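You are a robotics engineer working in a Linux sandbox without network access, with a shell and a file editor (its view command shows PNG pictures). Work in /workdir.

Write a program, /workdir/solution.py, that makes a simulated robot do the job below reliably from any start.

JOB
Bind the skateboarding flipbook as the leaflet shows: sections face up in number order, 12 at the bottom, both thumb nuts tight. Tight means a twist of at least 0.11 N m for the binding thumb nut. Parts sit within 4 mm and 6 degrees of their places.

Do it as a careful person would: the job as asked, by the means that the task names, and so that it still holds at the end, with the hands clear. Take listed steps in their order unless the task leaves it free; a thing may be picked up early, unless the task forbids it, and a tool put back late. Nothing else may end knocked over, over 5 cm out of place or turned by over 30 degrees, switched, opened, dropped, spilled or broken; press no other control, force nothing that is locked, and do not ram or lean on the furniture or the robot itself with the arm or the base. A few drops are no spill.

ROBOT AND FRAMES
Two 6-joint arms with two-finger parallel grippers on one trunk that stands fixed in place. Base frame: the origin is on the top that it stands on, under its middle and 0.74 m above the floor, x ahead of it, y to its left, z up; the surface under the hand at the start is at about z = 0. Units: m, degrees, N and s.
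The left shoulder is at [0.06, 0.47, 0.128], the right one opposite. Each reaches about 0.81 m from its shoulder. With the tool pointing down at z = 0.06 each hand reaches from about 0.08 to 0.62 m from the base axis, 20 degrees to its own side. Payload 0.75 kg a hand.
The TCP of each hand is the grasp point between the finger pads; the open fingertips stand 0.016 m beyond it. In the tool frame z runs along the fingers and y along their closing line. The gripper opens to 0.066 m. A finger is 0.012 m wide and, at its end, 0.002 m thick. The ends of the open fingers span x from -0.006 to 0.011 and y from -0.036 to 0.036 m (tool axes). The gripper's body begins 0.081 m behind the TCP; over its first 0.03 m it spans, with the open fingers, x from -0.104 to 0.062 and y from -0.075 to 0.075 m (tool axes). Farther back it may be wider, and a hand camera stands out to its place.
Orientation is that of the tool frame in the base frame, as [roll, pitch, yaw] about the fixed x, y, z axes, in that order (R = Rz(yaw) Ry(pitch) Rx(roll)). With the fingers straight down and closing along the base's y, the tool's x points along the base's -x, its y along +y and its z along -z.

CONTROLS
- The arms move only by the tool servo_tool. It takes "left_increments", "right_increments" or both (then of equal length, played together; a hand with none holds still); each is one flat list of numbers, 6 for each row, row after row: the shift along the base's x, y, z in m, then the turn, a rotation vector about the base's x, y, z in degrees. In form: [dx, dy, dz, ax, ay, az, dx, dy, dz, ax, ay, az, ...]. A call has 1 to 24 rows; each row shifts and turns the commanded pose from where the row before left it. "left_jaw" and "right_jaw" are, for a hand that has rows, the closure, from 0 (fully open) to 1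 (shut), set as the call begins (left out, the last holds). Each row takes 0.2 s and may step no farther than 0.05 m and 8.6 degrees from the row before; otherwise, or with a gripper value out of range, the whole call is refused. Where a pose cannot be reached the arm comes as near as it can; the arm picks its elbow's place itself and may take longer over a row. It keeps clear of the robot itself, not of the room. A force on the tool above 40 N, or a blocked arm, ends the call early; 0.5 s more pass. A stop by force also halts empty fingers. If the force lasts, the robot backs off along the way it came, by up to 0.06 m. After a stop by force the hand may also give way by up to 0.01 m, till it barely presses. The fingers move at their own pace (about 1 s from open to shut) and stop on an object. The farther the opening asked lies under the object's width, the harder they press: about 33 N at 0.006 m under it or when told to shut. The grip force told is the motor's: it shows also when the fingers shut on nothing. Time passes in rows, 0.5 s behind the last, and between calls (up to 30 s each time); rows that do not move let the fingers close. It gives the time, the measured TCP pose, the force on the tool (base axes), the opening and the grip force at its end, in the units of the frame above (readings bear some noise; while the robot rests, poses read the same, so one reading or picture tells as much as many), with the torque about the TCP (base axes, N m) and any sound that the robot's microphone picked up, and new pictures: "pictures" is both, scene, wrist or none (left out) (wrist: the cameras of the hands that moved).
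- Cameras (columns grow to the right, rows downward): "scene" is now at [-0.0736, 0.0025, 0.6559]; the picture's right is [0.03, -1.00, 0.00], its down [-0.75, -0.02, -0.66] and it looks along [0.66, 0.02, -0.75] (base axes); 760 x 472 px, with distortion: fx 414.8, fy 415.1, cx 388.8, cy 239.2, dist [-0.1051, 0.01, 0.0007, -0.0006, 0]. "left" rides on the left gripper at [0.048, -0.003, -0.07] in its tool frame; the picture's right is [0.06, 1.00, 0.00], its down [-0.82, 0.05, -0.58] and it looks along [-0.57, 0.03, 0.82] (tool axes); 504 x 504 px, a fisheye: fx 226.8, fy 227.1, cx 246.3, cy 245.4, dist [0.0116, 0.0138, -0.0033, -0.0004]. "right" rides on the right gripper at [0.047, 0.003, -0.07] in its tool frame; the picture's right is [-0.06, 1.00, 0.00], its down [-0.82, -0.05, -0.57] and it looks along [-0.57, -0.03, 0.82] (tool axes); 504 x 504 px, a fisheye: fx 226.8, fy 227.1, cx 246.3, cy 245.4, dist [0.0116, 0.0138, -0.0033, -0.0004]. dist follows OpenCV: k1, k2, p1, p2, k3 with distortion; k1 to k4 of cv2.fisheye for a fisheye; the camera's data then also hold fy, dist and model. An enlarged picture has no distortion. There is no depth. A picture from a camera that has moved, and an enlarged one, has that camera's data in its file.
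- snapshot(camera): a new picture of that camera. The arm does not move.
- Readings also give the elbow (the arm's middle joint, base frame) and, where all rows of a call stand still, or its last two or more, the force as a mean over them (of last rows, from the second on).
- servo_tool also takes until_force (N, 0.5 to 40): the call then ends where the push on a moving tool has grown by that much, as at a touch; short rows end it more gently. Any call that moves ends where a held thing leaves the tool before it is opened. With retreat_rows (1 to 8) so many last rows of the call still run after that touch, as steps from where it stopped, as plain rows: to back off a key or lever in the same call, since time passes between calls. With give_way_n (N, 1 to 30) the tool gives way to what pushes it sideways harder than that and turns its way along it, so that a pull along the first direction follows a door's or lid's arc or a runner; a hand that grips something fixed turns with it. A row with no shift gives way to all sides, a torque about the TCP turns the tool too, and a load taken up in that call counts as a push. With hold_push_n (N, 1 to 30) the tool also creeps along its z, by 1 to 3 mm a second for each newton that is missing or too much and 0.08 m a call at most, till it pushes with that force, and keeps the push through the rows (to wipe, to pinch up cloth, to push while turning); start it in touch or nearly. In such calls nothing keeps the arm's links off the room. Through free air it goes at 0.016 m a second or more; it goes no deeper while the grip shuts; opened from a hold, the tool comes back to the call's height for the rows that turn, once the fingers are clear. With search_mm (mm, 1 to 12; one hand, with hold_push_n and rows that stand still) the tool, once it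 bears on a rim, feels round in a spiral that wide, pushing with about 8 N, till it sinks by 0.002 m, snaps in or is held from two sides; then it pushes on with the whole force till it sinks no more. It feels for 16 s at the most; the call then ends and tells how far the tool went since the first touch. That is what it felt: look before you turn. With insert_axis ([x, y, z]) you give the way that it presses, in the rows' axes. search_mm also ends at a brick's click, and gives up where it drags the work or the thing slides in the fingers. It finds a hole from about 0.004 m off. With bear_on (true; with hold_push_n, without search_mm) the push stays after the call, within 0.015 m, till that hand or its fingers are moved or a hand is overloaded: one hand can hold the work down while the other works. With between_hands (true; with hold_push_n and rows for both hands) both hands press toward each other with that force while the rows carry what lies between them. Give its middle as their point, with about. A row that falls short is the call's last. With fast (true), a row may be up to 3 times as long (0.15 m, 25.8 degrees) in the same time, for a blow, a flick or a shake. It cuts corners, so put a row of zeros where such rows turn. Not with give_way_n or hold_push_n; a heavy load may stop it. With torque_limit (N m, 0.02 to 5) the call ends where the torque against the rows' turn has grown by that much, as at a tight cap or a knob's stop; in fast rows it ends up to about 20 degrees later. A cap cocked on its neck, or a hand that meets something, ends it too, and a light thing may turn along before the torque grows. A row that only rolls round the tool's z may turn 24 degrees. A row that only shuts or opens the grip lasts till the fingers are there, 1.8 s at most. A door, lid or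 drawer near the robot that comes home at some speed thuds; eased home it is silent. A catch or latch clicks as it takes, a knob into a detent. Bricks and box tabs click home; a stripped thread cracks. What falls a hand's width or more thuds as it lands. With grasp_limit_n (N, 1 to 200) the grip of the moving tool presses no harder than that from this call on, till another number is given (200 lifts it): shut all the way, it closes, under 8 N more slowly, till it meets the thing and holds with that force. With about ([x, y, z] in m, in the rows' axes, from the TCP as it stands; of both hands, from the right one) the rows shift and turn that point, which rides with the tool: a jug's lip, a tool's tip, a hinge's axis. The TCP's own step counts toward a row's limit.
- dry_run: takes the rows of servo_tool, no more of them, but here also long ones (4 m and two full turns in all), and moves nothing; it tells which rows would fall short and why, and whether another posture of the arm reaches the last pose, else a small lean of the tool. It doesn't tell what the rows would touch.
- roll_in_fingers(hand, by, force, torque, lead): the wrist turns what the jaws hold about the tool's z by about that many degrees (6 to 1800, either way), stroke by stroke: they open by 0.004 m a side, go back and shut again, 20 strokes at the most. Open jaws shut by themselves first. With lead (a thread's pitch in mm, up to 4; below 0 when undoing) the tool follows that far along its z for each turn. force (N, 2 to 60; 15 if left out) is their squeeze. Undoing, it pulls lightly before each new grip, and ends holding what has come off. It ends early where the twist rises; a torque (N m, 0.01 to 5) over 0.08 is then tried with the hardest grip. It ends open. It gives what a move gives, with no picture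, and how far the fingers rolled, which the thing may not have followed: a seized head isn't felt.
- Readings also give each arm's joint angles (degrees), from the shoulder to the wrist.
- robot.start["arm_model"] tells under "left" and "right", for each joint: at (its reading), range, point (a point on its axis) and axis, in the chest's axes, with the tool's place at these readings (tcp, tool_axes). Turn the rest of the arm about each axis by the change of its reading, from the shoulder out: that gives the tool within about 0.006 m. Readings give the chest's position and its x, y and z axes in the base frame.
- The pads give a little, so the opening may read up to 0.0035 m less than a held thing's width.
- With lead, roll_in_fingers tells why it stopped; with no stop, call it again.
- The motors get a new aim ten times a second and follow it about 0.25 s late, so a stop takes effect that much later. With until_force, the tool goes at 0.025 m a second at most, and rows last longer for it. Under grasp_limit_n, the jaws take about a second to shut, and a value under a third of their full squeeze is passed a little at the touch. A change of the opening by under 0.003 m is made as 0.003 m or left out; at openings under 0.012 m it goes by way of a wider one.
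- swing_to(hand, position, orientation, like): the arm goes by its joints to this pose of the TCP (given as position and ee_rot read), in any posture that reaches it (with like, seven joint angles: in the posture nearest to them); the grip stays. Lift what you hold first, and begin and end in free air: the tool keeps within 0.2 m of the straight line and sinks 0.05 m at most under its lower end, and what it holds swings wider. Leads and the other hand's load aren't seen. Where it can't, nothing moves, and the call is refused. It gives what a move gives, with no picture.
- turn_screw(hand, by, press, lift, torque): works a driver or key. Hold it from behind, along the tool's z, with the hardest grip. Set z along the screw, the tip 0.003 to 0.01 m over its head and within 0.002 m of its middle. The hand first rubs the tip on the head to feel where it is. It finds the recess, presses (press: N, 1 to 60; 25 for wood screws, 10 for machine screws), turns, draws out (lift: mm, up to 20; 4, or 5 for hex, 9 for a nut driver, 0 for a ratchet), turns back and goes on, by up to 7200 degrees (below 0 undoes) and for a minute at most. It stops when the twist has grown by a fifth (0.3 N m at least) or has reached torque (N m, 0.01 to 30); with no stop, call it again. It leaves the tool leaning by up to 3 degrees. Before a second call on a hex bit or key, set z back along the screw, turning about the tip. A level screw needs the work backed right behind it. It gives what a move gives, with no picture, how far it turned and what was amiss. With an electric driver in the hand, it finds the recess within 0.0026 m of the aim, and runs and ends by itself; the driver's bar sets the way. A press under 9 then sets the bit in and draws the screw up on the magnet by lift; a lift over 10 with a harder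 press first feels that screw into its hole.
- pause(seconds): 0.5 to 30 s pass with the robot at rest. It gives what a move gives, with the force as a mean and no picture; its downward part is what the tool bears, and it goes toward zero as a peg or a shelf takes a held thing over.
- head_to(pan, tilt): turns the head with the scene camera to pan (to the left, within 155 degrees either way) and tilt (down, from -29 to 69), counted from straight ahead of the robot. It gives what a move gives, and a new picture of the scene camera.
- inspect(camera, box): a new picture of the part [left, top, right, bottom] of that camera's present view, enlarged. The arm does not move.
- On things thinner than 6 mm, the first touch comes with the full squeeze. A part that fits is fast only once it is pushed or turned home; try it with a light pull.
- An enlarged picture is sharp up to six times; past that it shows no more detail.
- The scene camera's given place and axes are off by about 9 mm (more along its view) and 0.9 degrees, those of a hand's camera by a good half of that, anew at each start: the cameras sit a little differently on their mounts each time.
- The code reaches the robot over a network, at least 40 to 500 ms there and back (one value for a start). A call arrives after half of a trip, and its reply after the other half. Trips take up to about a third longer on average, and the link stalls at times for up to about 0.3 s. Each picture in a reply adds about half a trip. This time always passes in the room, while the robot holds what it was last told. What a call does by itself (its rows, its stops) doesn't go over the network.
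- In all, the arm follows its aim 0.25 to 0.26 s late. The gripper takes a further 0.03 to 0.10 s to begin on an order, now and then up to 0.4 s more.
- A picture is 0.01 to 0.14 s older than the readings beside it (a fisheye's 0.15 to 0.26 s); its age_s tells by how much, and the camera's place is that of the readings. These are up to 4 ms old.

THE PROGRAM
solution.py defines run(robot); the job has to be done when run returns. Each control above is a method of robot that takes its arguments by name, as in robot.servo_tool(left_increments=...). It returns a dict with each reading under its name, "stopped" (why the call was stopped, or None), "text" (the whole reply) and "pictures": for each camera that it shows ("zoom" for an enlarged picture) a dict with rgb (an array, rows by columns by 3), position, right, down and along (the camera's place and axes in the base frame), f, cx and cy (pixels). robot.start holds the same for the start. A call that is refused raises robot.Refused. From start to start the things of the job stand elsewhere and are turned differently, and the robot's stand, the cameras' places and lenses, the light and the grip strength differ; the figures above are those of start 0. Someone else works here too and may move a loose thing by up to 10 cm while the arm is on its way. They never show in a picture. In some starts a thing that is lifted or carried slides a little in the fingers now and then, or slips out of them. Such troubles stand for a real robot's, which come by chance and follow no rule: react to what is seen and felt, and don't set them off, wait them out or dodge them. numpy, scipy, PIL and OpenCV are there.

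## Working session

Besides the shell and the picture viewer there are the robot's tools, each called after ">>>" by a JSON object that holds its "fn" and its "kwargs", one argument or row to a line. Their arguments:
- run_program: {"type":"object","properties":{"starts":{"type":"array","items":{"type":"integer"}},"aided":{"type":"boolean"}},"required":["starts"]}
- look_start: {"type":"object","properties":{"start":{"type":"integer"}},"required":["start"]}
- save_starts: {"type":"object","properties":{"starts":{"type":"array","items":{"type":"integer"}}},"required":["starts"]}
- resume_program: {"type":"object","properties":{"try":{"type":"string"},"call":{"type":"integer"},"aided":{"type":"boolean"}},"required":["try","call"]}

Start 0 reads:
clock: 0.0
left_position: [0.3558, 0.2197, 0.2304]
left_ee_rot: [179.6, -0.5, -180.0]
left_contact_force: [0.2, 0.3, 0.4]
left_ft_torque: [-0.02, 0.0, 0.04]
left_grip_width: 0.066
left_gripper_force: 0.0
left_joint angles: [40.2, 5.9, 0.0, 82.2, 0.0, 92.6, 40.1]
left_elbow: [0.1287, 0.4119, 0.4201]
right_position: [0.3319, -0.125, 0.269]
right_ee_rot: [-179.5, -0.1, -179.9]
right_contact_force: [-0.6, 0.2, 0.2]
right_ft_torque: [0.04, -0.02, 0.03]
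right_grip_width: 0.066
right_gripper_force: 0.1
right_joint angles: [51.9, 18.2, 0.0, 57.5, -0.2, 104.8, 51.7]
right_elbow: [0.153, -0.3521, 0.394]
chest position: [0.0001, 0.0, 0.1282]
chest axes: [[1.0, 0.0004, 0.0], [-0.0004, 1.0, 0.0], [0.0, 0.0, 1.0]]
head pan, tilt: [1.7, 48.9]
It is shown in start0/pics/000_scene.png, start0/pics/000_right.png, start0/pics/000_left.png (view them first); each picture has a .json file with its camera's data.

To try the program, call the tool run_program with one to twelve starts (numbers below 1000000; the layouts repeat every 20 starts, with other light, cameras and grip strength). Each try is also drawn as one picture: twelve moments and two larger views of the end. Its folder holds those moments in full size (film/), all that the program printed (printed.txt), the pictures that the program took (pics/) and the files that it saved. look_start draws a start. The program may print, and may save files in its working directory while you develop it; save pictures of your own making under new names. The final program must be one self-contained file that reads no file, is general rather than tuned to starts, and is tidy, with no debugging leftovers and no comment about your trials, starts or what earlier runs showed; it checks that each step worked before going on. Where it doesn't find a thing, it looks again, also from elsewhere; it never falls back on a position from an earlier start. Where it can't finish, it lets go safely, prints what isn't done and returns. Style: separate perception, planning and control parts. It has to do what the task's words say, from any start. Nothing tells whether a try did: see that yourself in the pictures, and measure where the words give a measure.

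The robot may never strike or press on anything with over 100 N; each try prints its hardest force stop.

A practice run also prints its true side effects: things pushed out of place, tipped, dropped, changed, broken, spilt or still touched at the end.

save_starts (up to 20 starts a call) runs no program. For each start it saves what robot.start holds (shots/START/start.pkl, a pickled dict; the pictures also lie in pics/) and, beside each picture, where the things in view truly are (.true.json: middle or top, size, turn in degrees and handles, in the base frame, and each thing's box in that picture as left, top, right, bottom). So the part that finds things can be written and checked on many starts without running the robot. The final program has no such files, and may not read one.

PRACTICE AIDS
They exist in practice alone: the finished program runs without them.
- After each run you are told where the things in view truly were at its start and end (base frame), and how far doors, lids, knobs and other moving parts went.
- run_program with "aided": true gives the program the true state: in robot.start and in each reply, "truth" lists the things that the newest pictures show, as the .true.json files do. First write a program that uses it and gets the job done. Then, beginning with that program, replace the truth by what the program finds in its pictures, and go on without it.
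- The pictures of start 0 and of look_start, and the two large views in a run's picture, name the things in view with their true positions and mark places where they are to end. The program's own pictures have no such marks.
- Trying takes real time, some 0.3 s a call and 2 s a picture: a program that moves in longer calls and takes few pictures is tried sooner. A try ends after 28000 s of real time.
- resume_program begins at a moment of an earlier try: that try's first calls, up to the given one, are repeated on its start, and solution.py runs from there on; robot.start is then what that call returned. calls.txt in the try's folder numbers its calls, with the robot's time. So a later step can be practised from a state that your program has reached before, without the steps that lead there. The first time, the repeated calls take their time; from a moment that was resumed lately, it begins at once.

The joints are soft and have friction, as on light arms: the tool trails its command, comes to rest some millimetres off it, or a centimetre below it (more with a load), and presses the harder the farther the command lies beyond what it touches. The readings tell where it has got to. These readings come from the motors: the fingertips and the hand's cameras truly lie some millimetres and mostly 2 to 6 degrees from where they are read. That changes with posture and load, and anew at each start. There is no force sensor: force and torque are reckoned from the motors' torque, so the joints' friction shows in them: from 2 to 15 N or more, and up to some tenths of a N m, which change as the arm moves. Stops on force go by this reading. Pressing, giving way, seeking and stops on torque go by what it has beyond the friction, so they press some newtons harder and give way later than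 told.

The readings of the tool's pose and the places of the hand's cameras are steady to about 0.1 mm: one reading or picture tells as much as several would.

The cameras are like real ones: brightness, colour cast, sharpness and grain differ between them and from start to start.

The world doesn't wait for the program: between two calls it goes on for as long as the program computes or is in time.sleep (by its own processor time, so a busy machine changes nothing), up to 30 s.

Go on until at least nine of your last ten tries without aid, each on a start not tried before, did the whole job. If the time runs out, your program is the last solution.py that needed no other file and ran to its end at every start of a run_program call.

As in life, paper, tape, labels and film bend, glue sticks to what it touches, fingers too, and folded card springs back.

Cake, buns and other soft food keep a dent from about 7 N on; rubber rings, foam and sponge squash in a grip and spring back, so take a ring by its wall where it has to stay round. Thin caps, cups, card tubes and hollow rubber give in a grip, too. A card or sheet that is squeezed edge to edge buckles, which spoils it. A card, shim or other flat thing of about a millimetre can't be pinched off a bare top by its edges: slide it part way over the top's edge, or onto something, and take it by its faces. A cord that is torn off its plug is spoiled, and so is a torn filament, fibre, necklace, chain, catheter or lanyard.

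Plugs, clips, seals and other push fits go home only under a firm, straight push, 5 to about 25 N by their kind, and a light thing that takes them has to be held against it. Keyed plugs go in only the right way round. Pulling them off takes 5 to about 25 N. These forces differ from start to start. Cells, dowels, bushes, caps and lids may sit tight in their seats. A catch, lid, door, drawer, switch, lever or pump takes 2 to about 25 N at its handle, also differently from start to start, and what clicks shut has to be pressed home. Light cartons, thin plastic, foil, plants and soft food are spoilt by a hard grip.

```bash
cd /workdir; ls -laR . | head -50; cat start0/pics/*.json; nproc; free -g; python3 -c "import cv2, scipy, numpy; print(cv2.__version__, scipy.__version__, numpy.__version__)"
```

```text
.:
total 16
drwxr-xr-x  4 agent agent 4096 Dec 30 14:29 .
drwxr-xr-x 22 root  root  4096 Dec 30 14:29 ..
drwxr-xr-x  2 agent agent 4096 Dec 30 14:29 pics
drwxr-xr-x  3 agent agent 4096 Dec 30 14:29 start0

./pics:
total 8
drwxr-xr-x 2 agent agent 4096 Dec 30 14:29 .
drwxr-xr-x 4 agent agent 4096 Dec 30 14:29 ..

./start0:
total 12
drwxr-xr-x 3 agent agent 4096 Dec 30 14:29 .
drwxr-xr-x 4 agent agent 4096 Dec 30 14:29 ..
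drwxr-xr-x 2 agent agent 4096 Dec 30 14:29 pics

./start0/pics:
total 1144
drwxr-xr-x 2 agent agent   4096 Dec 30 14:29 .
drwxr-xr-x 3 agent agent   4096 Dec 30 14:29 ..
-rw-r--r-- 1 agent agent    271 Jan  1  1970 000_left.json
-rw-r--r-- 1 agent agent 301567 Jan  1  1970 000_left.png
-rw-r--r-- 1 agent agent    276 Jan  1  1970 000_right.json
-rw-r--r-- 1 agent agent 335372 Jan  1  1970 000_right.png
-rw-r--r-- 1 agent agent    274 Jan  1  1970 000_scene.json
-rw-r--r-- 1 agent agent 510416 Jan  1  1970 000_scene.png
{"position": [0.309, 0.2165, 0.3006], "right": [-0.0598, 0.9982, 0.0073], "down": [0.8221, 0.0451, 0.5675], "along": [0.5662, 0.04, -0.8233], "f": 226.8, "cx": 246.3, "cy": 245.4, "fy": 227.1, "dist": [0.0116, 0.0138, -0.0033, -0.0004], "model": "fisheye", "age_s": 0.23}{"position": [0.2851, -0.122, 0.3387], "right": [0.0577, 0.9983, -0.0093], "down": [0.8189, -0.042, 0.5725], "along": [0.5711, -0.0406, -0.8199], "f": 226.8, "cx": 246.3, "cy": 245.4, "fy": 227.1, "dist": [0.0116, 0.0138, -0.0033, -0.0004], "model": "fisheye", "age_s": 0.235}{"position": [-0.0736, 0.0025, 0.6559], "right": [0.0304, -0.9995, 0.0], "down": [-0.7534, -0.0229, -0.6571], "along": [0.6568, 0.02, -0.7538], "f": 414.8, "cx": 388.8, "cy": 239.2, "fy": 415.1, "dist": [-0.1051, 0.01, 0.0007, -0.0006, 0], "model": "radial", "age_s": 0.018}2
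               total        used        free      shared  buff/cache   available
Mem:               3           0           3           0           0           3
Swap:              0           0           0
4.12.0 1.16.1 2.3.5
```

View /workdir/start0/pics/000_scene.png

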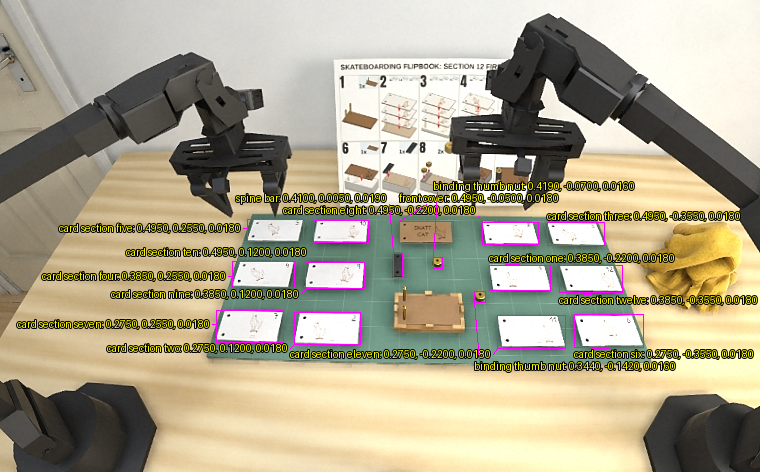

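View /workdir/start0/pics/000_right.png

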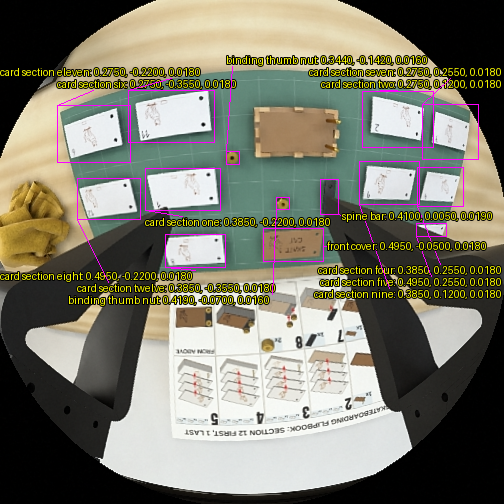

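View /workdir/start0/pics/000_left.png

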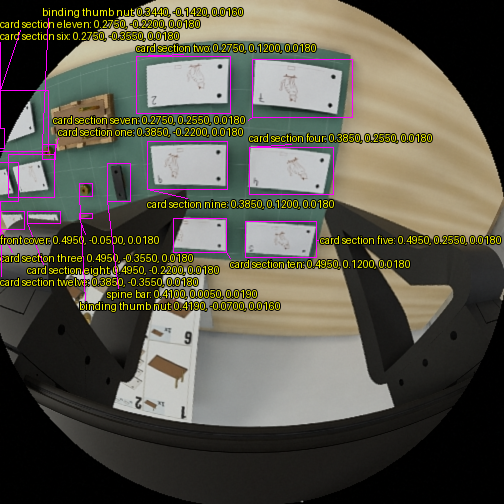

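>>> {"fn": "save_starts", "kwargs": {
  "starts": [0,1,2,3,4,5,6,7,8,9,10,11,12,13,14,15,16,17,18,19]
}}

```text
shots/0: start.pkl, pics/000_scene.true.json, pics/000_right.true.json, pics/000_left.true.json
shots/1: start.pkl, pics/000_scene.true.json, pics/000_right.true.json, pics/000_left.true.json
shots/2: start.pkl, pics/000_scene.true.json, pics/000_right.true.json, pics/000_left.true.json
shots/3: start.pkl, pics/000_scene.true.json, pics/000_right.true.json, pics/000_left.true.json
shots/4: start.pkl, pics/000_scene.true.json, pics/000_right.true.json, pics/000_left.true.json
shots/5: start.pkl, pics/000_scene.true.json, pics/000_right.true.json, pics/000_left.true.json
shots/6: start.pkl, pics/000_scene.true.json, pics/000_right.true.json, pics/000_left.true.json
shots/7: start.pkl, pics/000_scene.true.json, pics/000_right.true.json, pics/000_left.true.json
shots/8: start.pkl, pics/000_scene.true.json, pics/000_right.true.json, pics/000_left.true.json
shots/9: start.pkl, pics/000_scene.true.json, pics/000_right.true.json, pics/000_left.true.json
shots/10: start.pkl, pics/000_scene.true.json, pics/000_right.true.json, pics/000_left.true.json
shots/11: start.pkl, pics/000_scene.true.json, pics/000_right.true.json, pics/000_left.true.json
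shots/12: start.pkl, pics/000_scene.true.json, pics/000_right.true.json, pics/000_left.true.json
shots/13: start.pkl, pics/000_scene.true.json, pics/000_right.true.json, pics/000_left.true.json
shots/14: start.pkl, pics/000_scene.true.json, pics/000_right.true.json, pics/000_left.true.json
shots/15: start.pkl, pics/000_scene.true.json, pics/000_right.true.json, pics/000_left.true.json
shots/16: start.pkl, pics/000_scene.true.json, pics/000_right.true.json, pics/000_left.true.json
shots/17: start.pkl, pics/000_scene.true.json, pics/000_right.true.json, pics/000_left.true.json
shots/18: start.pkl, pics/000_scene.true.json, pics/000_right.true.json, pics/000_left.true.json
shots/19: start.pkl, pics/000_scene.true.json, pics/000_right.true.json, pics/000_left.true.json
```

>>> {"fn": "look_start", "kwargs": {
  "start": 1
}}

```text
clock: 0.0
left_position: [0.3104, 0.1712, 0.2575]
left_ee_rot: [179.6, -0.4, 180.0]
left_contact_force: [-0.3, -0.1, -0.6]
left_ft_torque: [-0.03, 0.01, -0.03]
left_grip_width: 0.0661
left_gripper_force: 0.1
left_joint angles: [50.0, 6.8, 0.0, 75.9, 0.0, 97.9, 50.0]
left_elbow: [0.12, 0.3982, 0.4191]
right_position: [0.3308, -0.1262, 0.2298]
right_ee_rot: [-179.4, -0.3, -180.0]
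right_contact_force: [0.6, 0.1, -0.1]
right_ft_torque: [-0.02, 0.02, -0.03]
right_grip_width: 0.0661
right_gripper_force: 0.2
right_joint angles: [51.8, 16.4, 0.0, 67.8, -0.1, 96.6, 51.8]
right_elbow: [0.148, -0.3592, 0.3992]
chest position: [-0.0, 0.0001, 0.128]
chest axes: [[1.0, 0.0004, 0.0], [-0.0004, 1.0, 0.0], [0.0, 0.0, 1.0]]
head pan, tilt: [-4.2, 60.4]
pictures: runs/002_start1/pics/000_scene.png, runs/002_start1/pics/000_right.png, runs/002_start1/pics/000_left.png
```

```bash
cd /workdir; cat shots/0/pics/000_scene.true.json; echo; python3 -c "
import pickle
s=pickle.load(open('shots/0/start.pkl','rb'))
for k,v in s.items():
    if k=='pictures':
        for c,p in v.items(): print(c,{a:(b if a!='rgb' else b.shape) for a,b in p.items()})
    else: print(k,repr(v))
"
```

```text
{"time_s": 0.0, "things": [{"name": "card section one", "centre": [0.385, -0.22, 0.018], "size": [0.104, 0.056, 0.003], "yaw": -90.0, "tilt": 0, "foot_top_z": [0.017, 0.02], "box": [489, 265, 550, 290]}, {"name": "card section two", "centre": [0.275, 0.12, 0.018], "size": [0.104, 0.056, 0.003], "yaw": -90.0, "tilt": 0, "foot_top_z": [0.017, 0.02], "box": [294, 312, 360, 344]}, {"name": "card section three", "centre": [0.495, -0.355, 0.018], "size": [0.104, 0.056, 0.003], "yaw": -90.0, "tilt": 0, "foot_top_z": [0.017, 0.02], "box": [547, 222, 604, 245]}, {"name": "card section four", "centre": [0.385, 0.255, 0.018], "size": [0.104, 0.056, 0.003], "yaw": -90.0, "tilt": 0, "foot_top_z": [0.017, 0.02], "box": [232, 261, 294, 287]}, {"name": "card section five", "centre": [0.495, 0.255, 0.018], "size": [0.104, 0.056, 0.003], "yaw": -90.0, "tilt": 0, "foot_top_z": [0.017, 0.02], "box": [247, 219, 303, 241]}, {"name": "card section six", "centre": [0.275, -0.355, 0.018], "size": [0.104, 0.056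, 0.003], "yaw": -90.0, "tilt": 0, "foot_top_z": [0.017, 0.02], "box": [574, 314, 643, 347]}, {"name": "card section seven", "centre": [0.275, 0.255, 0.018], "size": [0.104, 0.056, 0.003], "yaw": -90.0, "tilt": 0, "foot_top_z": [0.017, 0.02], "box": [216, 310, 283, 342]}, {"name": "card section eight", "centre": [0.495, -0.22, 0.018], "size": [0.104, 0.056, 0.003], "yaw": -90.0, "tilt": 0, "foot_top_z": [0.017, 0.02], "box": [482, 222, 538, 244]}, {"name": "card section nine", "centre": [0.385, 0.12, 0.018], "size": [0.104, 0.056, 0.003], "yaw": -90.0, "tilt": 0, "foot_top_z": [0.017, 0.02], "box": [305, 262, 364, 288]}, {"name": "card section ten", "centre": [0.495, 0.12, 0.018], "size": [0.104, 0.056, 0.003], "yaw": -90.0, "tilt": 0, "foot_top_z": [0.017, 0.02], "box": [313, 220, 368, 242]}, {"name": "card section eleven", "centre": [0.275, -0.22, 0.018], "size": [0.104, 0.056, 0.003], "yaw": -90.0, "tilt": 0, "foot_top_z": [0.017, 0.02], "box": [497, 315, 565, 348]}, {"name": "card section twelve", "centre": [0.385, -0.355, 0.018], "size": [0.104, 0.056, 0.003], "yaw": -90.0, "tilt": 0, "foot_top_z": [0.017, 0.02], "box": [559, 265, 622, 292]}, {"name": "front cover", "centre": [0.495, -0.05, 0.018], "size": [0.104, 0.056, 0.002], "yaw": -90.0, "tilt": 0, "foot_top_z": [0.017, 0.019], "box": [399, 221, 453, 243]}, {"name": "spine bar", "centre": [0.41, 0.005, 0.019], "size": [0.018, 0.056, 0.004], "yaw": -90.0, "tilt": 0, "foot_top_z": [0.017, 0.021], "box": [393, 253, 402, 277]}, {"name": "binding thumb nut", "centre": [0.419, -0.07, 0.016], "size": [0.018, 0.018, 0.013], "yaw": -164.0, "tilt": 0, "foot_top_z": [0.009, 0.022], "box": [433, 257, 442, 268]}, {"name": "binding thumb nut", "centre": [0.344, -0.142, 0.016], "size": [0.018, 0.018, 0.013], "yaw": -50.0, "tilt":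 0, "foot_top_z": [0.009, 0.022], "box": [474, 291, 485, 302]}]}
stopped None
text 'clock: 0.0\nleft_position: [0.3558, 0.2197, 0.2304]\nleft_ee_rot: [179.6, -0.5, -180.0]\nleft_contact_force: [0.2, 0.3, 0.4]\nleft_ft_torque: [-0.02, 0.0, 0.04]\nleft_grip_width: 0.066\nleft_gripper_force: 0.0\nleft_joint angles: [40.2, 5.9, 0.0, 82.2, 0.0, 92.6, 40.1]\nleft_elbow: [0.1287, 0.4119, 0.4201]\nright_position: [0.3319, -0.125, 0.269]\nright_ee_rot: [-179.5, -0.1, -179.9]\nright_contact_force: [-0.6, 0.2, 0.2]\nright_ft_torque: [0.04, -0.02, 0.03]\nright_grip_width: 0.066\nright_gripper_force: 0.1\nright_joint angles: [51.9, 18.2, 0.0, 57.5, -0.2, 104.8, 51.7]\nright_elbow: [0.153, -0.3521, 0.394]\nchest position: [0.0001, 0.0, 0.1282]\nchest axes: [[1.0, 0.0004, 0.0], [-0.0004, 1.0, 0.0], [0.0, 0.0, 1.0]]\nhead pan, tilt: [1.7, 48.9]'
clock 0.0
left_position [0.3558, 0.2197, 0.2304]
left_ee_rot [179.6, -0.5, -180.0]
left_contact_force [0.2, 0.3, 0.4]
left_ft_torque [-0.02, 0.0, 0.04]
left_grip_width 0.066
left_gripper_force 0.0
left_joint angles [40.2, 5.9, 0.0, 82.2, 0.0, 92.6, 40.1]
left_elbow [0.1287, 0.4119, 0.4201]
right_position [0.3319, -0.125, 0.269]
right_ee_rot [-179.5, -0.1, -179.9]
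right_contact_force [-0.6, 0.2, 0.2]
right_ft_torque [0.04, -0.02, 0.03]
right_grip_width 0.066
right_gripper_force 0.1
right_joint angles [51.9, 18.2, 0.0, 57.5, -0.2, 104.8, 51.7]
right_elbow [0.153, -0.3521, 0.394]
chest position [0.0001, 0.0, 0.1282]
chest axes [[1.0, 0.0004, 0.0], [-0.0004, 1.0, 0.0], [0.0, 0.0, 1.0]]
head pan, tilt [1.7, 48.9]
scene {'position': array([-0.0736,  0.0025,  0.6559]), 'right': array([ 0.0304, -0.9995,  0.    ]), 'down': array([-0.7534, -0.0229, -0.6571]), 'along': array([ 0.6568,  0.02  , -0.7538]), 'f': 414.8, 'cx': 388.8, 'cy': 239.2, 'fy': 415.1, 'dist': array([-0.1051,  0.01  ,  0.0007, -0.0006,  0.    ]), 'model': 'radial', 'age_s': 0.018, 'rgb': (472, 760, 3)}
right {'position': array([ 0.2851, -0.122 ,  0.3387]), 'right': array([ 0.0577,  0.9983, -0.0093]), 'down': array([ 0.8189, -0.042 ,  0.5725]), 'along': array([ 0.5711, -0.0406, -0.8199]), 'f': 226.8, 'cx': 246.3, 'cy': 245.4, 'fy': 227.1, 'dist': array([ 0.0116,  0.0138, -0.0033, -0.0004]), 'model': 'fisheye', 'age_s': 0.235, 'rgb': (504, 504, 3)}
left {'position': array([0.309 , 0.2165, 0.3006]), 'right': array([-0.0598,  0.9982,  0.0073]), 'down': array([0.8221, 0.0451, 0.5675]), 'along': array([ 0.5662,  0.04  , -0.8233]), 'f': 226.8, 'cx': 246.3, 'cy': 245.4, 'fy': 227.1, 'dist': array([ 0.0116,  0.0138, -0.0033, -0.0004]), 'model': 'fisheye', 'age_s': 0.23, 'rgb': (504, 504, 3)}
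arm_model {'left': {'at': [40.24, 5.91, 0.0, 82.18, 0.02, 92.56, 40.15], 'range': [[-175.0, 175.0], [-104.0, 70.0], [0.0, 0.0], [2.0, 178.0], [-175.0, 175.0], [-105.0, 126.0], [-175.0, 175.0]], 'point': [[0.06, 0.47, -0.048], [0.06, 0.47, 0.0], [0.06, 0.47, 0.0], [0.1288, 0.4118, 0.2923], [0.2814, 0.2827, 0.299], [0.3577, 0.2181, 0.3023], [0.3568, 0.2188, 0.1975]], 'axis': [[0.0, 0.0, -1.0], [0.6459, 0.7634, 0.0], [0.0, 0.0, 0.0], [0.6459, 0.7634, 0.0], [-0.763, 0.6456, -0.0332], [0.6459, 0.7634, -0.0004], [0.009, -0.0071, 0.9999]], 'slides': [False, False, False, False, False, False, False], 'tcp': [0.356, 0.2195, 0.1025], 'tool_axes': [[-1.0, 0.0007, 0.0082], [0.0008, 1.0, 0.0071], [-0.0082, 0.0071, -0.9999]]}, 'right': {'at': [51.86, 18.19, 0.0, 57.47, -0.16, 104.85, 51.7], 'range': [[-175.0, 175.0], [-104.0, 70.0], [0.0, 0.0], [2.0, 178.0], [-175.0, 175.0], [-105.0, 126.0], [-175.0, 175.0]], 'point': [[0.06, -0.47, -0.048], [0.06, -0.47, 0.0], [0.06, -0.47, 0.0], [0.1528, -0.3519, 0.2665], [0.2724, -0.1995, 0.316], [0.3323, -0.1233, 0.3408], [0.3319, -0.1242, 0.236]], 'axis': [[0.0, 0.0, 1.0], [-0.7865, 0.6176, 0.0], [0.0, 0.0, 0.0], [-0.7865, 0.6176, 0.0], [0.5984, 0.762, 0.2478], [-0.786, 0.6182, -0.0028], [-0.0033, -0.0086, -1.0]], 'slides': [False, False, False, False, False, False, False], 'tcp': [0.3317, -0.125, 0.1411], 'tool_axes': [[-1.0, -0.0012, 0.0025], [-0.0012, 1.0, -0.0086], [-0.0025, -0.0086, -1.0]]}}
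```

View /workdir/runs/002_start1/pics/000_scene.png

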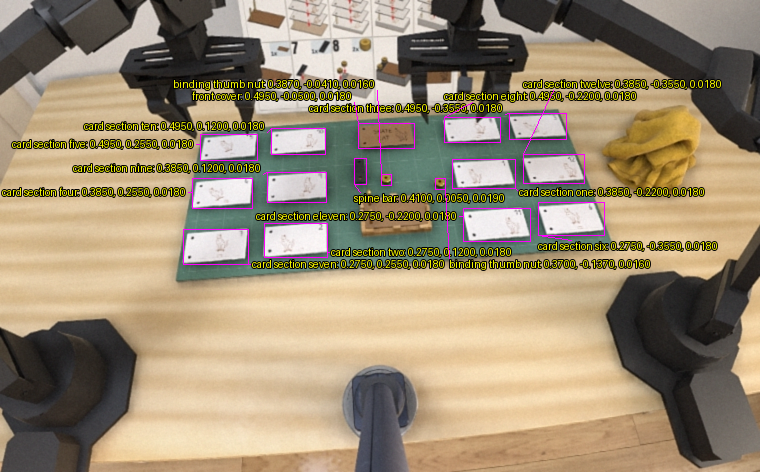

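```bash
cd /workdir; cat > /tmp/a.py <<'E'
import json,pickle,numpy as np,cv2
ims=[]
for s in range(20):
    t=json.load(open(f'shots/{s}/pics/000_scene.true.json'))['things']
    st=pickle.load(open(f'shots/{s}/start.pkl','rb'))
    print(s,st['head pan, tilt'],st['left_position'],st['right_position'],st['chest position'],st['chest axes'][0])
    print('   ',' '.join(f"{x['name'].replace('card section ','')}:{x['centre'][0]:.3f},{x['centre'][1]:.3f},{x['yaw']:.0f}" for x in t))
    ims.append(cv2.cvtColor(st['pictures']['scene']['rgb'],cv2.COLOR_RGB2BGR))
for k in range(0,20,6):
    g=ims[k:k+6]
    while len(g)<6: g.append(np.zeros_like(ims[0]))
    cv2.imwrite(f'pics/mos{k}.png',np.vstack([np.hstack(g[i:i+2]) for i in range(0,6,2)]))
E
python3 /tmp/a.py
```

```text
0 [1.7, 48.9] [0.3558, 0.2197, 0.2304] [0.3319, -0.125, 0.269] [0.0001, 0.0, 0.1282] [1.0, 0.0004, 0.0]
    one:0.385,-0.220,-90 two:0.275,0.120,-90 three:0.495,-0.355,-90 four:0.385,0.255,-90 five:0.495,0.255,-90 six:0.275,-0.355,-90 seven:0.275,0.255,-90 eight:0.495,-0.220,-90 nine:0.385,0.120,-90 ten:0.495,0.120,-90 eleven:0.275,-0.220,-90 twelve:0.385,-0.355,-90 front cover:0.495,-0.050,-90 spine bar:0.410,0.005,-90 binding thumb nut:0.419,-0.070,-164 binding thumb nut:0.344,-0.142,-50
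1 [-4.2, 60.4] [0.3104, 0.1712, 0.2575] [0.3308, -0.1262, 0.2298] [-0.0, 0.0001, 0.128] [1.0, 0.0004, 0.0]
    one:0.385,-0.220,-90 two:0.275,0.120,-90 three:0.495,-0.355,-90 four:0.385,0.255,-90 five:0.495,0.255,-90 six:0.275,-0.355,-90 seven:0.275,0.255,-90 eight:0.495,-0.220,-90 nine:0.385,0.120,-90 ten:0.495,0.120,-90 eleven:0.275,-0.220,-90 twelve:0.385,-0.355,-90 front cover:0.495,-0.050,-90 spine bar:0.410,0.005,-90 binding thumb nut:0.387,-0.041,140 binding thumb nut:0.370,-0.137,107
2 [-4.7, 46.6] [0.2753, 0.2235, 0.316] [0.3471, -0.0725, 0.2284] [-0.0, -0.0001, 0.128] [1.0, 0.0004, 0.0]
    one:0.385,-0.170,-90 two:0.275,0.170,-90 three:0.495,-0.305,-90 four:0.385,0.305,-90 five:0.495,0.305,-90 six:0.275,-0.305,-90 seven:0.275,0.305,-90 eight:0.495,-0.170,-90 nine:0.385,0.170,-90 ten:0.495,0.170,-90 eleven:0.275,-0.170,-90 twelve:0.385,-0.305,-90 front cover:0.495,0.000,-90 spine bar:0.410,0.055,-90 binding thumb nut:0.378,0.017,121 binding thumb nut:0.372,-0.022,47
3 [-3.5, 57.3] [0.3173, 0.1574, 0.2308] [0.3357, -0.1131, 0.2297] [-0.0001, -0.0, 0.1279] [1.0, 0.0004, 0.0]
    one:0.385,-0.220,-90 two:0.275,0.120,-90 three:0.495,-0.355,-90 four:0.385,0.255,-90 five:0.495,0.255,-90 six:0.275,-0.355,-90 seven:0.275,0.255,-90 eight:0.495,-0.220,-90 nine:0.385,0.120,-90 ten:0.495,0.120,-90 eleven:0.275,-0.220,-90 twelve:0.385,-0.355,-90 front cover:0.495,-0.050,-90 spine bar:0.410,0.005,-90 binding thumb nut:0.410,-0.055,-90 binding thumb nut:0.366,-0.075,-30
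4 [-5.9, 51.6] [0.3055, 0.1794, 0.2671] [0.331, -0.1249, 0.2305] [-0.0, -0.0001, 0.128] [1.0, 0.0004, 0.0]
    one:0.385,-0.220,-90 two:0.275,0.120,-90 three:0.495,-0.355,-90 four:0.385,0.255,-90 five:0.495,0.255,-90 six:0.275,-0.355,-90 seven:0.275,0.255,-90 eight:0.495,-0.220,-90 nine:0.385,0.120,-90 ten:0.495,0.120,-90 eleven:0.275,-0.220,-90 twelve:0.385,-0.355,-90 front cover:0.495,-0.050,-90 spine bar:0.410,0.005,-90 binding thumb nut:0.419,-0.074,-46 binding thumb nut:0.359,-0.136,12
5 [-6.9, 45.1] [0.3076, 0.1764, 0.2889] [0.3382, -0.1043, 0.2295] [0.0001, -0.0001, 0.1281] [1.0, 0.0004, 0.0]
    one:0.385,-0.220,-90 two:0.275,0.120,-90 three:0.495,-0.355,-90 four:0.385,0.255,-90 five:0.495,0.255,-90 six:0.275,-0.355,-90 seven:0.275,0.255,-90 eight:0.495,-0.220,-90 nine:0.385,0.120,-90 ten:0.495,0.120,-90 eleven:0.275,-0.220,-90 twelve:0.385,-0.355,-90 front cover:0.495,-0.050,-90 spine bar:0.410,0.005,-90 binding thumb nut:0.401,-0.063,-61 binding thumb nut:0.387,-0.109,-49
6 [-7.7, 55.2] [0.3183, 0.156, 0.2306] [0.2805, -0.0728, 0.2718] [0.0001, -0.0001, 0.1278] [1.0, 0.0004, 0.0]
    one:0.385,-0.220,-90 two:0.275,0.120,-90 three:0.495,-0.355,-90 four:0.385,0.255,-90 five:0.495,0.255,-90 six:0.275,-0.355,-90 seven:0.275,0.255,-90 eight:0.495,-0.220,-90 nine:0.385,0.120,-90 ten:0.495,0.120,-90 eleven:0.275,-0.220,-90 twelve:0.385,-0.355,-90 front cover:0.495,-0.050,-90 spine bar:0.410,0.005,-90 binding thumb nut:0.375,-0.028,16 binding thumb nut:0.333,-0.172,-165
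7 [-3.8, 63.4] [0.3573, 0.3001, 0.231] [0.2899, -0.0144, 0.2286] [0.0, 0.0002, 0.128] [1.0, 0.0004, 0.0]
    one:0.285,-0.170,-90 two:0.175,0.170,-90 three:0.395,-0.305,-90 four:0.285,0.305,-90 five:0.395,0.305,-90 six:0.175,-0.305,-90 seven:0.175,0.305,-90 eight:0.395,-0.170,-90 nine:0.285,0.170,-90 ten:0.395,0.170,-90 eleven:0.175,-0.170,-90 twelve:0.285,-0.305,-90 front cover:0.395,0.000,-90 spine bar:0.310,0.055,-90 binding thumb nut:0.294,0.019,139 binding thumb nut:0.332,-0.047,137
8 [-6.1, 56.8] [0.3288, 0.2597, 0.2651] [0.3436, -0.0858, 0.2292] [0.0001, 0.0, 0.128] [1.0, 0.0, 0.0]
    one:0.335,-0.170,-90 two:0.225,0.170,-90 three:0.445,-0.305,-90 four:0.335,0.305,-90 five:0.445,0.305,-90 six:0.225,-0.305,-90 seven:0.225,0.305,-90 eight:0.445,-0.170,-90 nine:0.335,0.170,-90 ten:0.445,0.170,-90 eleven:0.225,-0.170,-90 twelve:0.335,-0.305,-90 front cover:0.445,0.000,-90 spine bar:0.360,0.055,-90 binding thumb nut:0.345,-0.066,-140 binding thumb nut:0.277,-0.087,-57
9 [-7.5, 59.0] [0.3234, 0.1457, 0.2518] [0.3336, -0.1184, 0.2636] [0.0001, -0.0002, 0.128] [1.0, 0.0004, 0.0]
    one:0.385,-0.220,-90 two:0.275,0.120,-90 three:0.495,-0.355,-90 four:0.385,0.255,-90 five:0.495,0.255,-90 six:0.275,-0.355,-90 seven:0.275,0.255,-90 eight:0.495,-0.220,-90 nine:0.385,0.120,-90 ten:0.495,0.120,-90 eleven:0.275,-0.220,-90 twelve:0.385,-0.355,-90 front cover:0.495,-0.050,-90 spine bar:0.410,0.005,-90 binding thumb nut:0.386,-0.033,-79 binding thumb nut:0.439,-0.156,-127
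10 [-8.1, 49.4] [0.3142, 0.1638, 0.2309] [0.3416, -0.0937, 0.2296] [0.0, -0.0002, 0.1278] [1.0, 0.0, 0.0]
    one:0.385,-0.220,-90 two:0.275,0.120,-90 three:0.495,-0.355,-90 four:0.385,0.255,-90 five:0.495,0.255,-90 six:0.275,-0.355,-90 seven:0.275,0.255,-90 eight:0.495,-0.220,-90 nine:0.385,0.120,-90 ten:0.495,0.120,-90 eleven:0.275,-0.220,-90 twelve:0.385,-0.355,-90 front cover:0.495,-0.050,-90 spine bar:0.410,0.005,-90 binding thumb nut:0.379,-0.062,142 binding thumb nut:0.438,-0.201,171
11 [0.2, 49.5] [0.2961, 0.195, 0.2739] [0.3233, -0.1439, 0.2307] [0.0001, 0.0002, 0.1281] [1.0, 0.0004, 0.0]
    one:0.385,-0.220,-90 two:0.275,0.120,-90 three:0.495,-0.355,-90 four:0.385,0.255,-90 five:0.495,0.255,-90 six:0.275,-0.355,-90 seven:0.275,0.255,-90 eight:0.495,-0.220,-90 nine:0.385,0.120,-90 ten:0.495,0.120,-90 eleven:0.275,-0.220,-90 twelve:0.385,-0.355,-90 front cover:0.495,-0.050,-90 spine bar:0.410,0.005,-90 binding thumb nut:0.441,-0.068,37 binding thumb nut:0.368,-0.090,-162
12 [-2.6, 56.5] [0.3224, 0.1478, 0.2578] [0.3383, -0.1048, 0.2298] [0.0001, 0.0001, 0.128] [1.0, 0.0004, 0.0]
    one:0.335,-0.220,-90 two:0.225,0.120,-90 three:0.445,-0.355,-90 four:0.335,0.255,-90 five:0.445,0.255,-90 six:0.225,-0.355,-90 seven:0.225,0.255,-90 eight:0.445,-0.220,-90 nine:0.335,0.120,-90 ten:0.445,0.120,-90 eleven:0.225,-0.220,-90 twelve:0.335,-0.355,-90 front cover:0.445,-0.050,-90 spine bar:0.360,0.005,-90 binding thumb nut:0.317,-0.079,170 binding thumb nut:0.287,-0.130,113
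13 [-10.8, 58.0] [0.3251, 0.1408, 0.231] [0.2757, -0.0911, 0.2789] [-0.0001, 0.0001, 0.1279] [1.0, 0.0, 0.0]
    one:0.385,-0.220,-90 two:0.275,0.120,-90 three:0.495,-0.355,-90 four:0.385,0.255,-90 five:0.495,0.255,-90 six:0.275,-0.355,-90 seven:0.275,0.255,-90 eight:0.495,-0.220,-90 nine:0.385,0.120,-90 ten:0.495,0.120,-90 eleven:0.275,-0.220,-90 twelve:0.385,-0.355,-90 front cover:0.495,-0.050,-90 spine bar:0.410,0.005,-90 binding thumb nut:0.395,-0.053,-66 binding thumb nut:0.355,-0.143,-13
14 [9.9, 65.7] [0.425, 0.3893, 0.2521] [0.3512, -0.0469, 0.2293] [-0.0001, 0.0001, 0.1279] [1.0, 0.0, 0.0]
    one:0.285,-0.170,-90 two:0.175,0.170,-90 three:0.395,-0.305,-90 four:0.285,0.305,-90 five:0.395,0.305,-90 six:0.175,-0.305,-90 seven:0.175,0.305,-90 eight:0.395,-0.170,-90 nine:0.285,0.170,-90 ten:0.395,0.170,-90 eleven:0.175,-0.170,-90 twelve:0.285,-0.305,-90 front cover:0.395,0.000,-90 spine bar:0.310,0.055,-90 binding thumb nut:0.294,0.011,142 binding thumb nut:0.286,-0.037,50
15 [-9.5, 60.7] [0.3275, 0.1344, 0.2305] [0.328, -0.1344, 0.2301] [-0.0, -0.0, 0.128] [1.0, 0.0, 0.0]
    one:0.335,-0.270,-90 two:0.225,0.070,-90 three:0.445,-0.405,-90 four:0.335,0.205,-90 five:0.445,0.205,-90 six:0.225,-0.405,-90 seven:0.225,0.205,-90 eight:0.445,-0.270,-90 nine:0.335,0.070,-90 ten:0.445,0.070,-90 eleven:0.225,-0.270,-90 twelve:0.335,-0.405,-90 front cover:0.445,-0.100,-90 spine bar:0.360,-0.045,-90 binding thumb nut:0.360,-0.105,-90 binding thumb nut:0.348,-0.142,47
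16 [-1.5, 52.3] [0.267, 0.2334, 0.3353] [0.2892, -0.0189, 0.229] [-0.0, -0.0001, 0.1282] [1.0, 0.0004, 0.0]
    one:0.335,-0.120,-90 two:0.225,0.220,-90 three:0.445,-0.255,-90 four:0.335,0.355,-90 five:0.445,0.355,-90 six:0.225,-0.255,-90 seven:0.225,0.355,-90 eight:0.445,-0.120,-90 nine:0.335,0.220,-90 ten:0.445,0.220,-90 eleven:0.225,-0.120,-90 twelve:0.335,-0.255,-90 front cover:0.445,0.050,-90 spine bar:0.360,0.105,-90 binding thumb nut:0.300,0.128,-118 binding thumb nut:0.394,0.003,-77
17 [5.2, 47.8] [0.3536, 0.3149, 0.2315] [0.3521, -0.035, 0.2279] [0.0001, 0.0, 0.1281] [1.0, 0.0, 0.0]
    one:0.385,-0.120,-90 two:0.275,0.220,-90 three:0.495,-0.255,-90 four:0.385,0.355,-90 five:0.495,0.355,-90 six:0.275,-0.255,-90 seven:0.275,0.355,-90 eight:0.495,-0.120,-90 nine:0.385,0.220,-90 ten:0.495,0.220,-90 eleven:0.275,-0.120,-90 twelve:0.385,-0.255,-90 front cover:0.495,0.050,-90 spine bar:0.410,0.105,-90 binding thumb nut:0.431,0.064,132 binding thumb nut:0.430,0.006,16
18 [-20.9, 46.3] [0.2784, 0.0836, 0.2744] [0.3211, -0.1489, 0.2305] [0.0, 0.0, 0.1278] [1.0, 0.0, 0.0]
    one:0.385,-0.270,-90 two:0.275,0.070,-90 three:0.495,-0.405,-90 four:0.385,0.205,-90 five:0.495,0.205,-90 six:0.275,-0.405,-90 seven:0.275,0.205,-90 eight:0.495,-0.270,-90 nine:0.385,0.070,-90 ten:0.495,0.070,-90 eleven:0.275,-0.270,-90 twelve:0.385,-0.405,-90 front cover:0.495,-0.100,-90 spine bar:0.410,-0.045,-90 binding thumb nut:0.415,-0.129,-134 binding thumb nut:0.365,-0.180,-34
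19 [-11.0, 55.1] [0.3401, 0.3029, 0.2763] [0.2817, -0.0696, 0.2548] [0.0002, 0.0001, 0.1279] [1.0, 0.0004, 0.0]
    one:0.335,-0.170,-90 two:0.225,0.170,-90 three:0.445,-0.305,-90 four:0.335,0.305,-90 five:0.445,0.305,-90 six:0.225,-0.305,-90 seven:0.225,0.305,-90 eight:0.445,-0.170,-90 nine:0.335,0.170,-90 ten:0.445,0.170,-90 eleven:0.225,-0.170,-90 twelve:0.335,-0.305,-90 front cover:0.445,0.000,-90 spine bar:0.360,0.055,-90 binding thumb nut:0.384,-0.010,104 binding thumb nut:0.344,-0.056,-109
```

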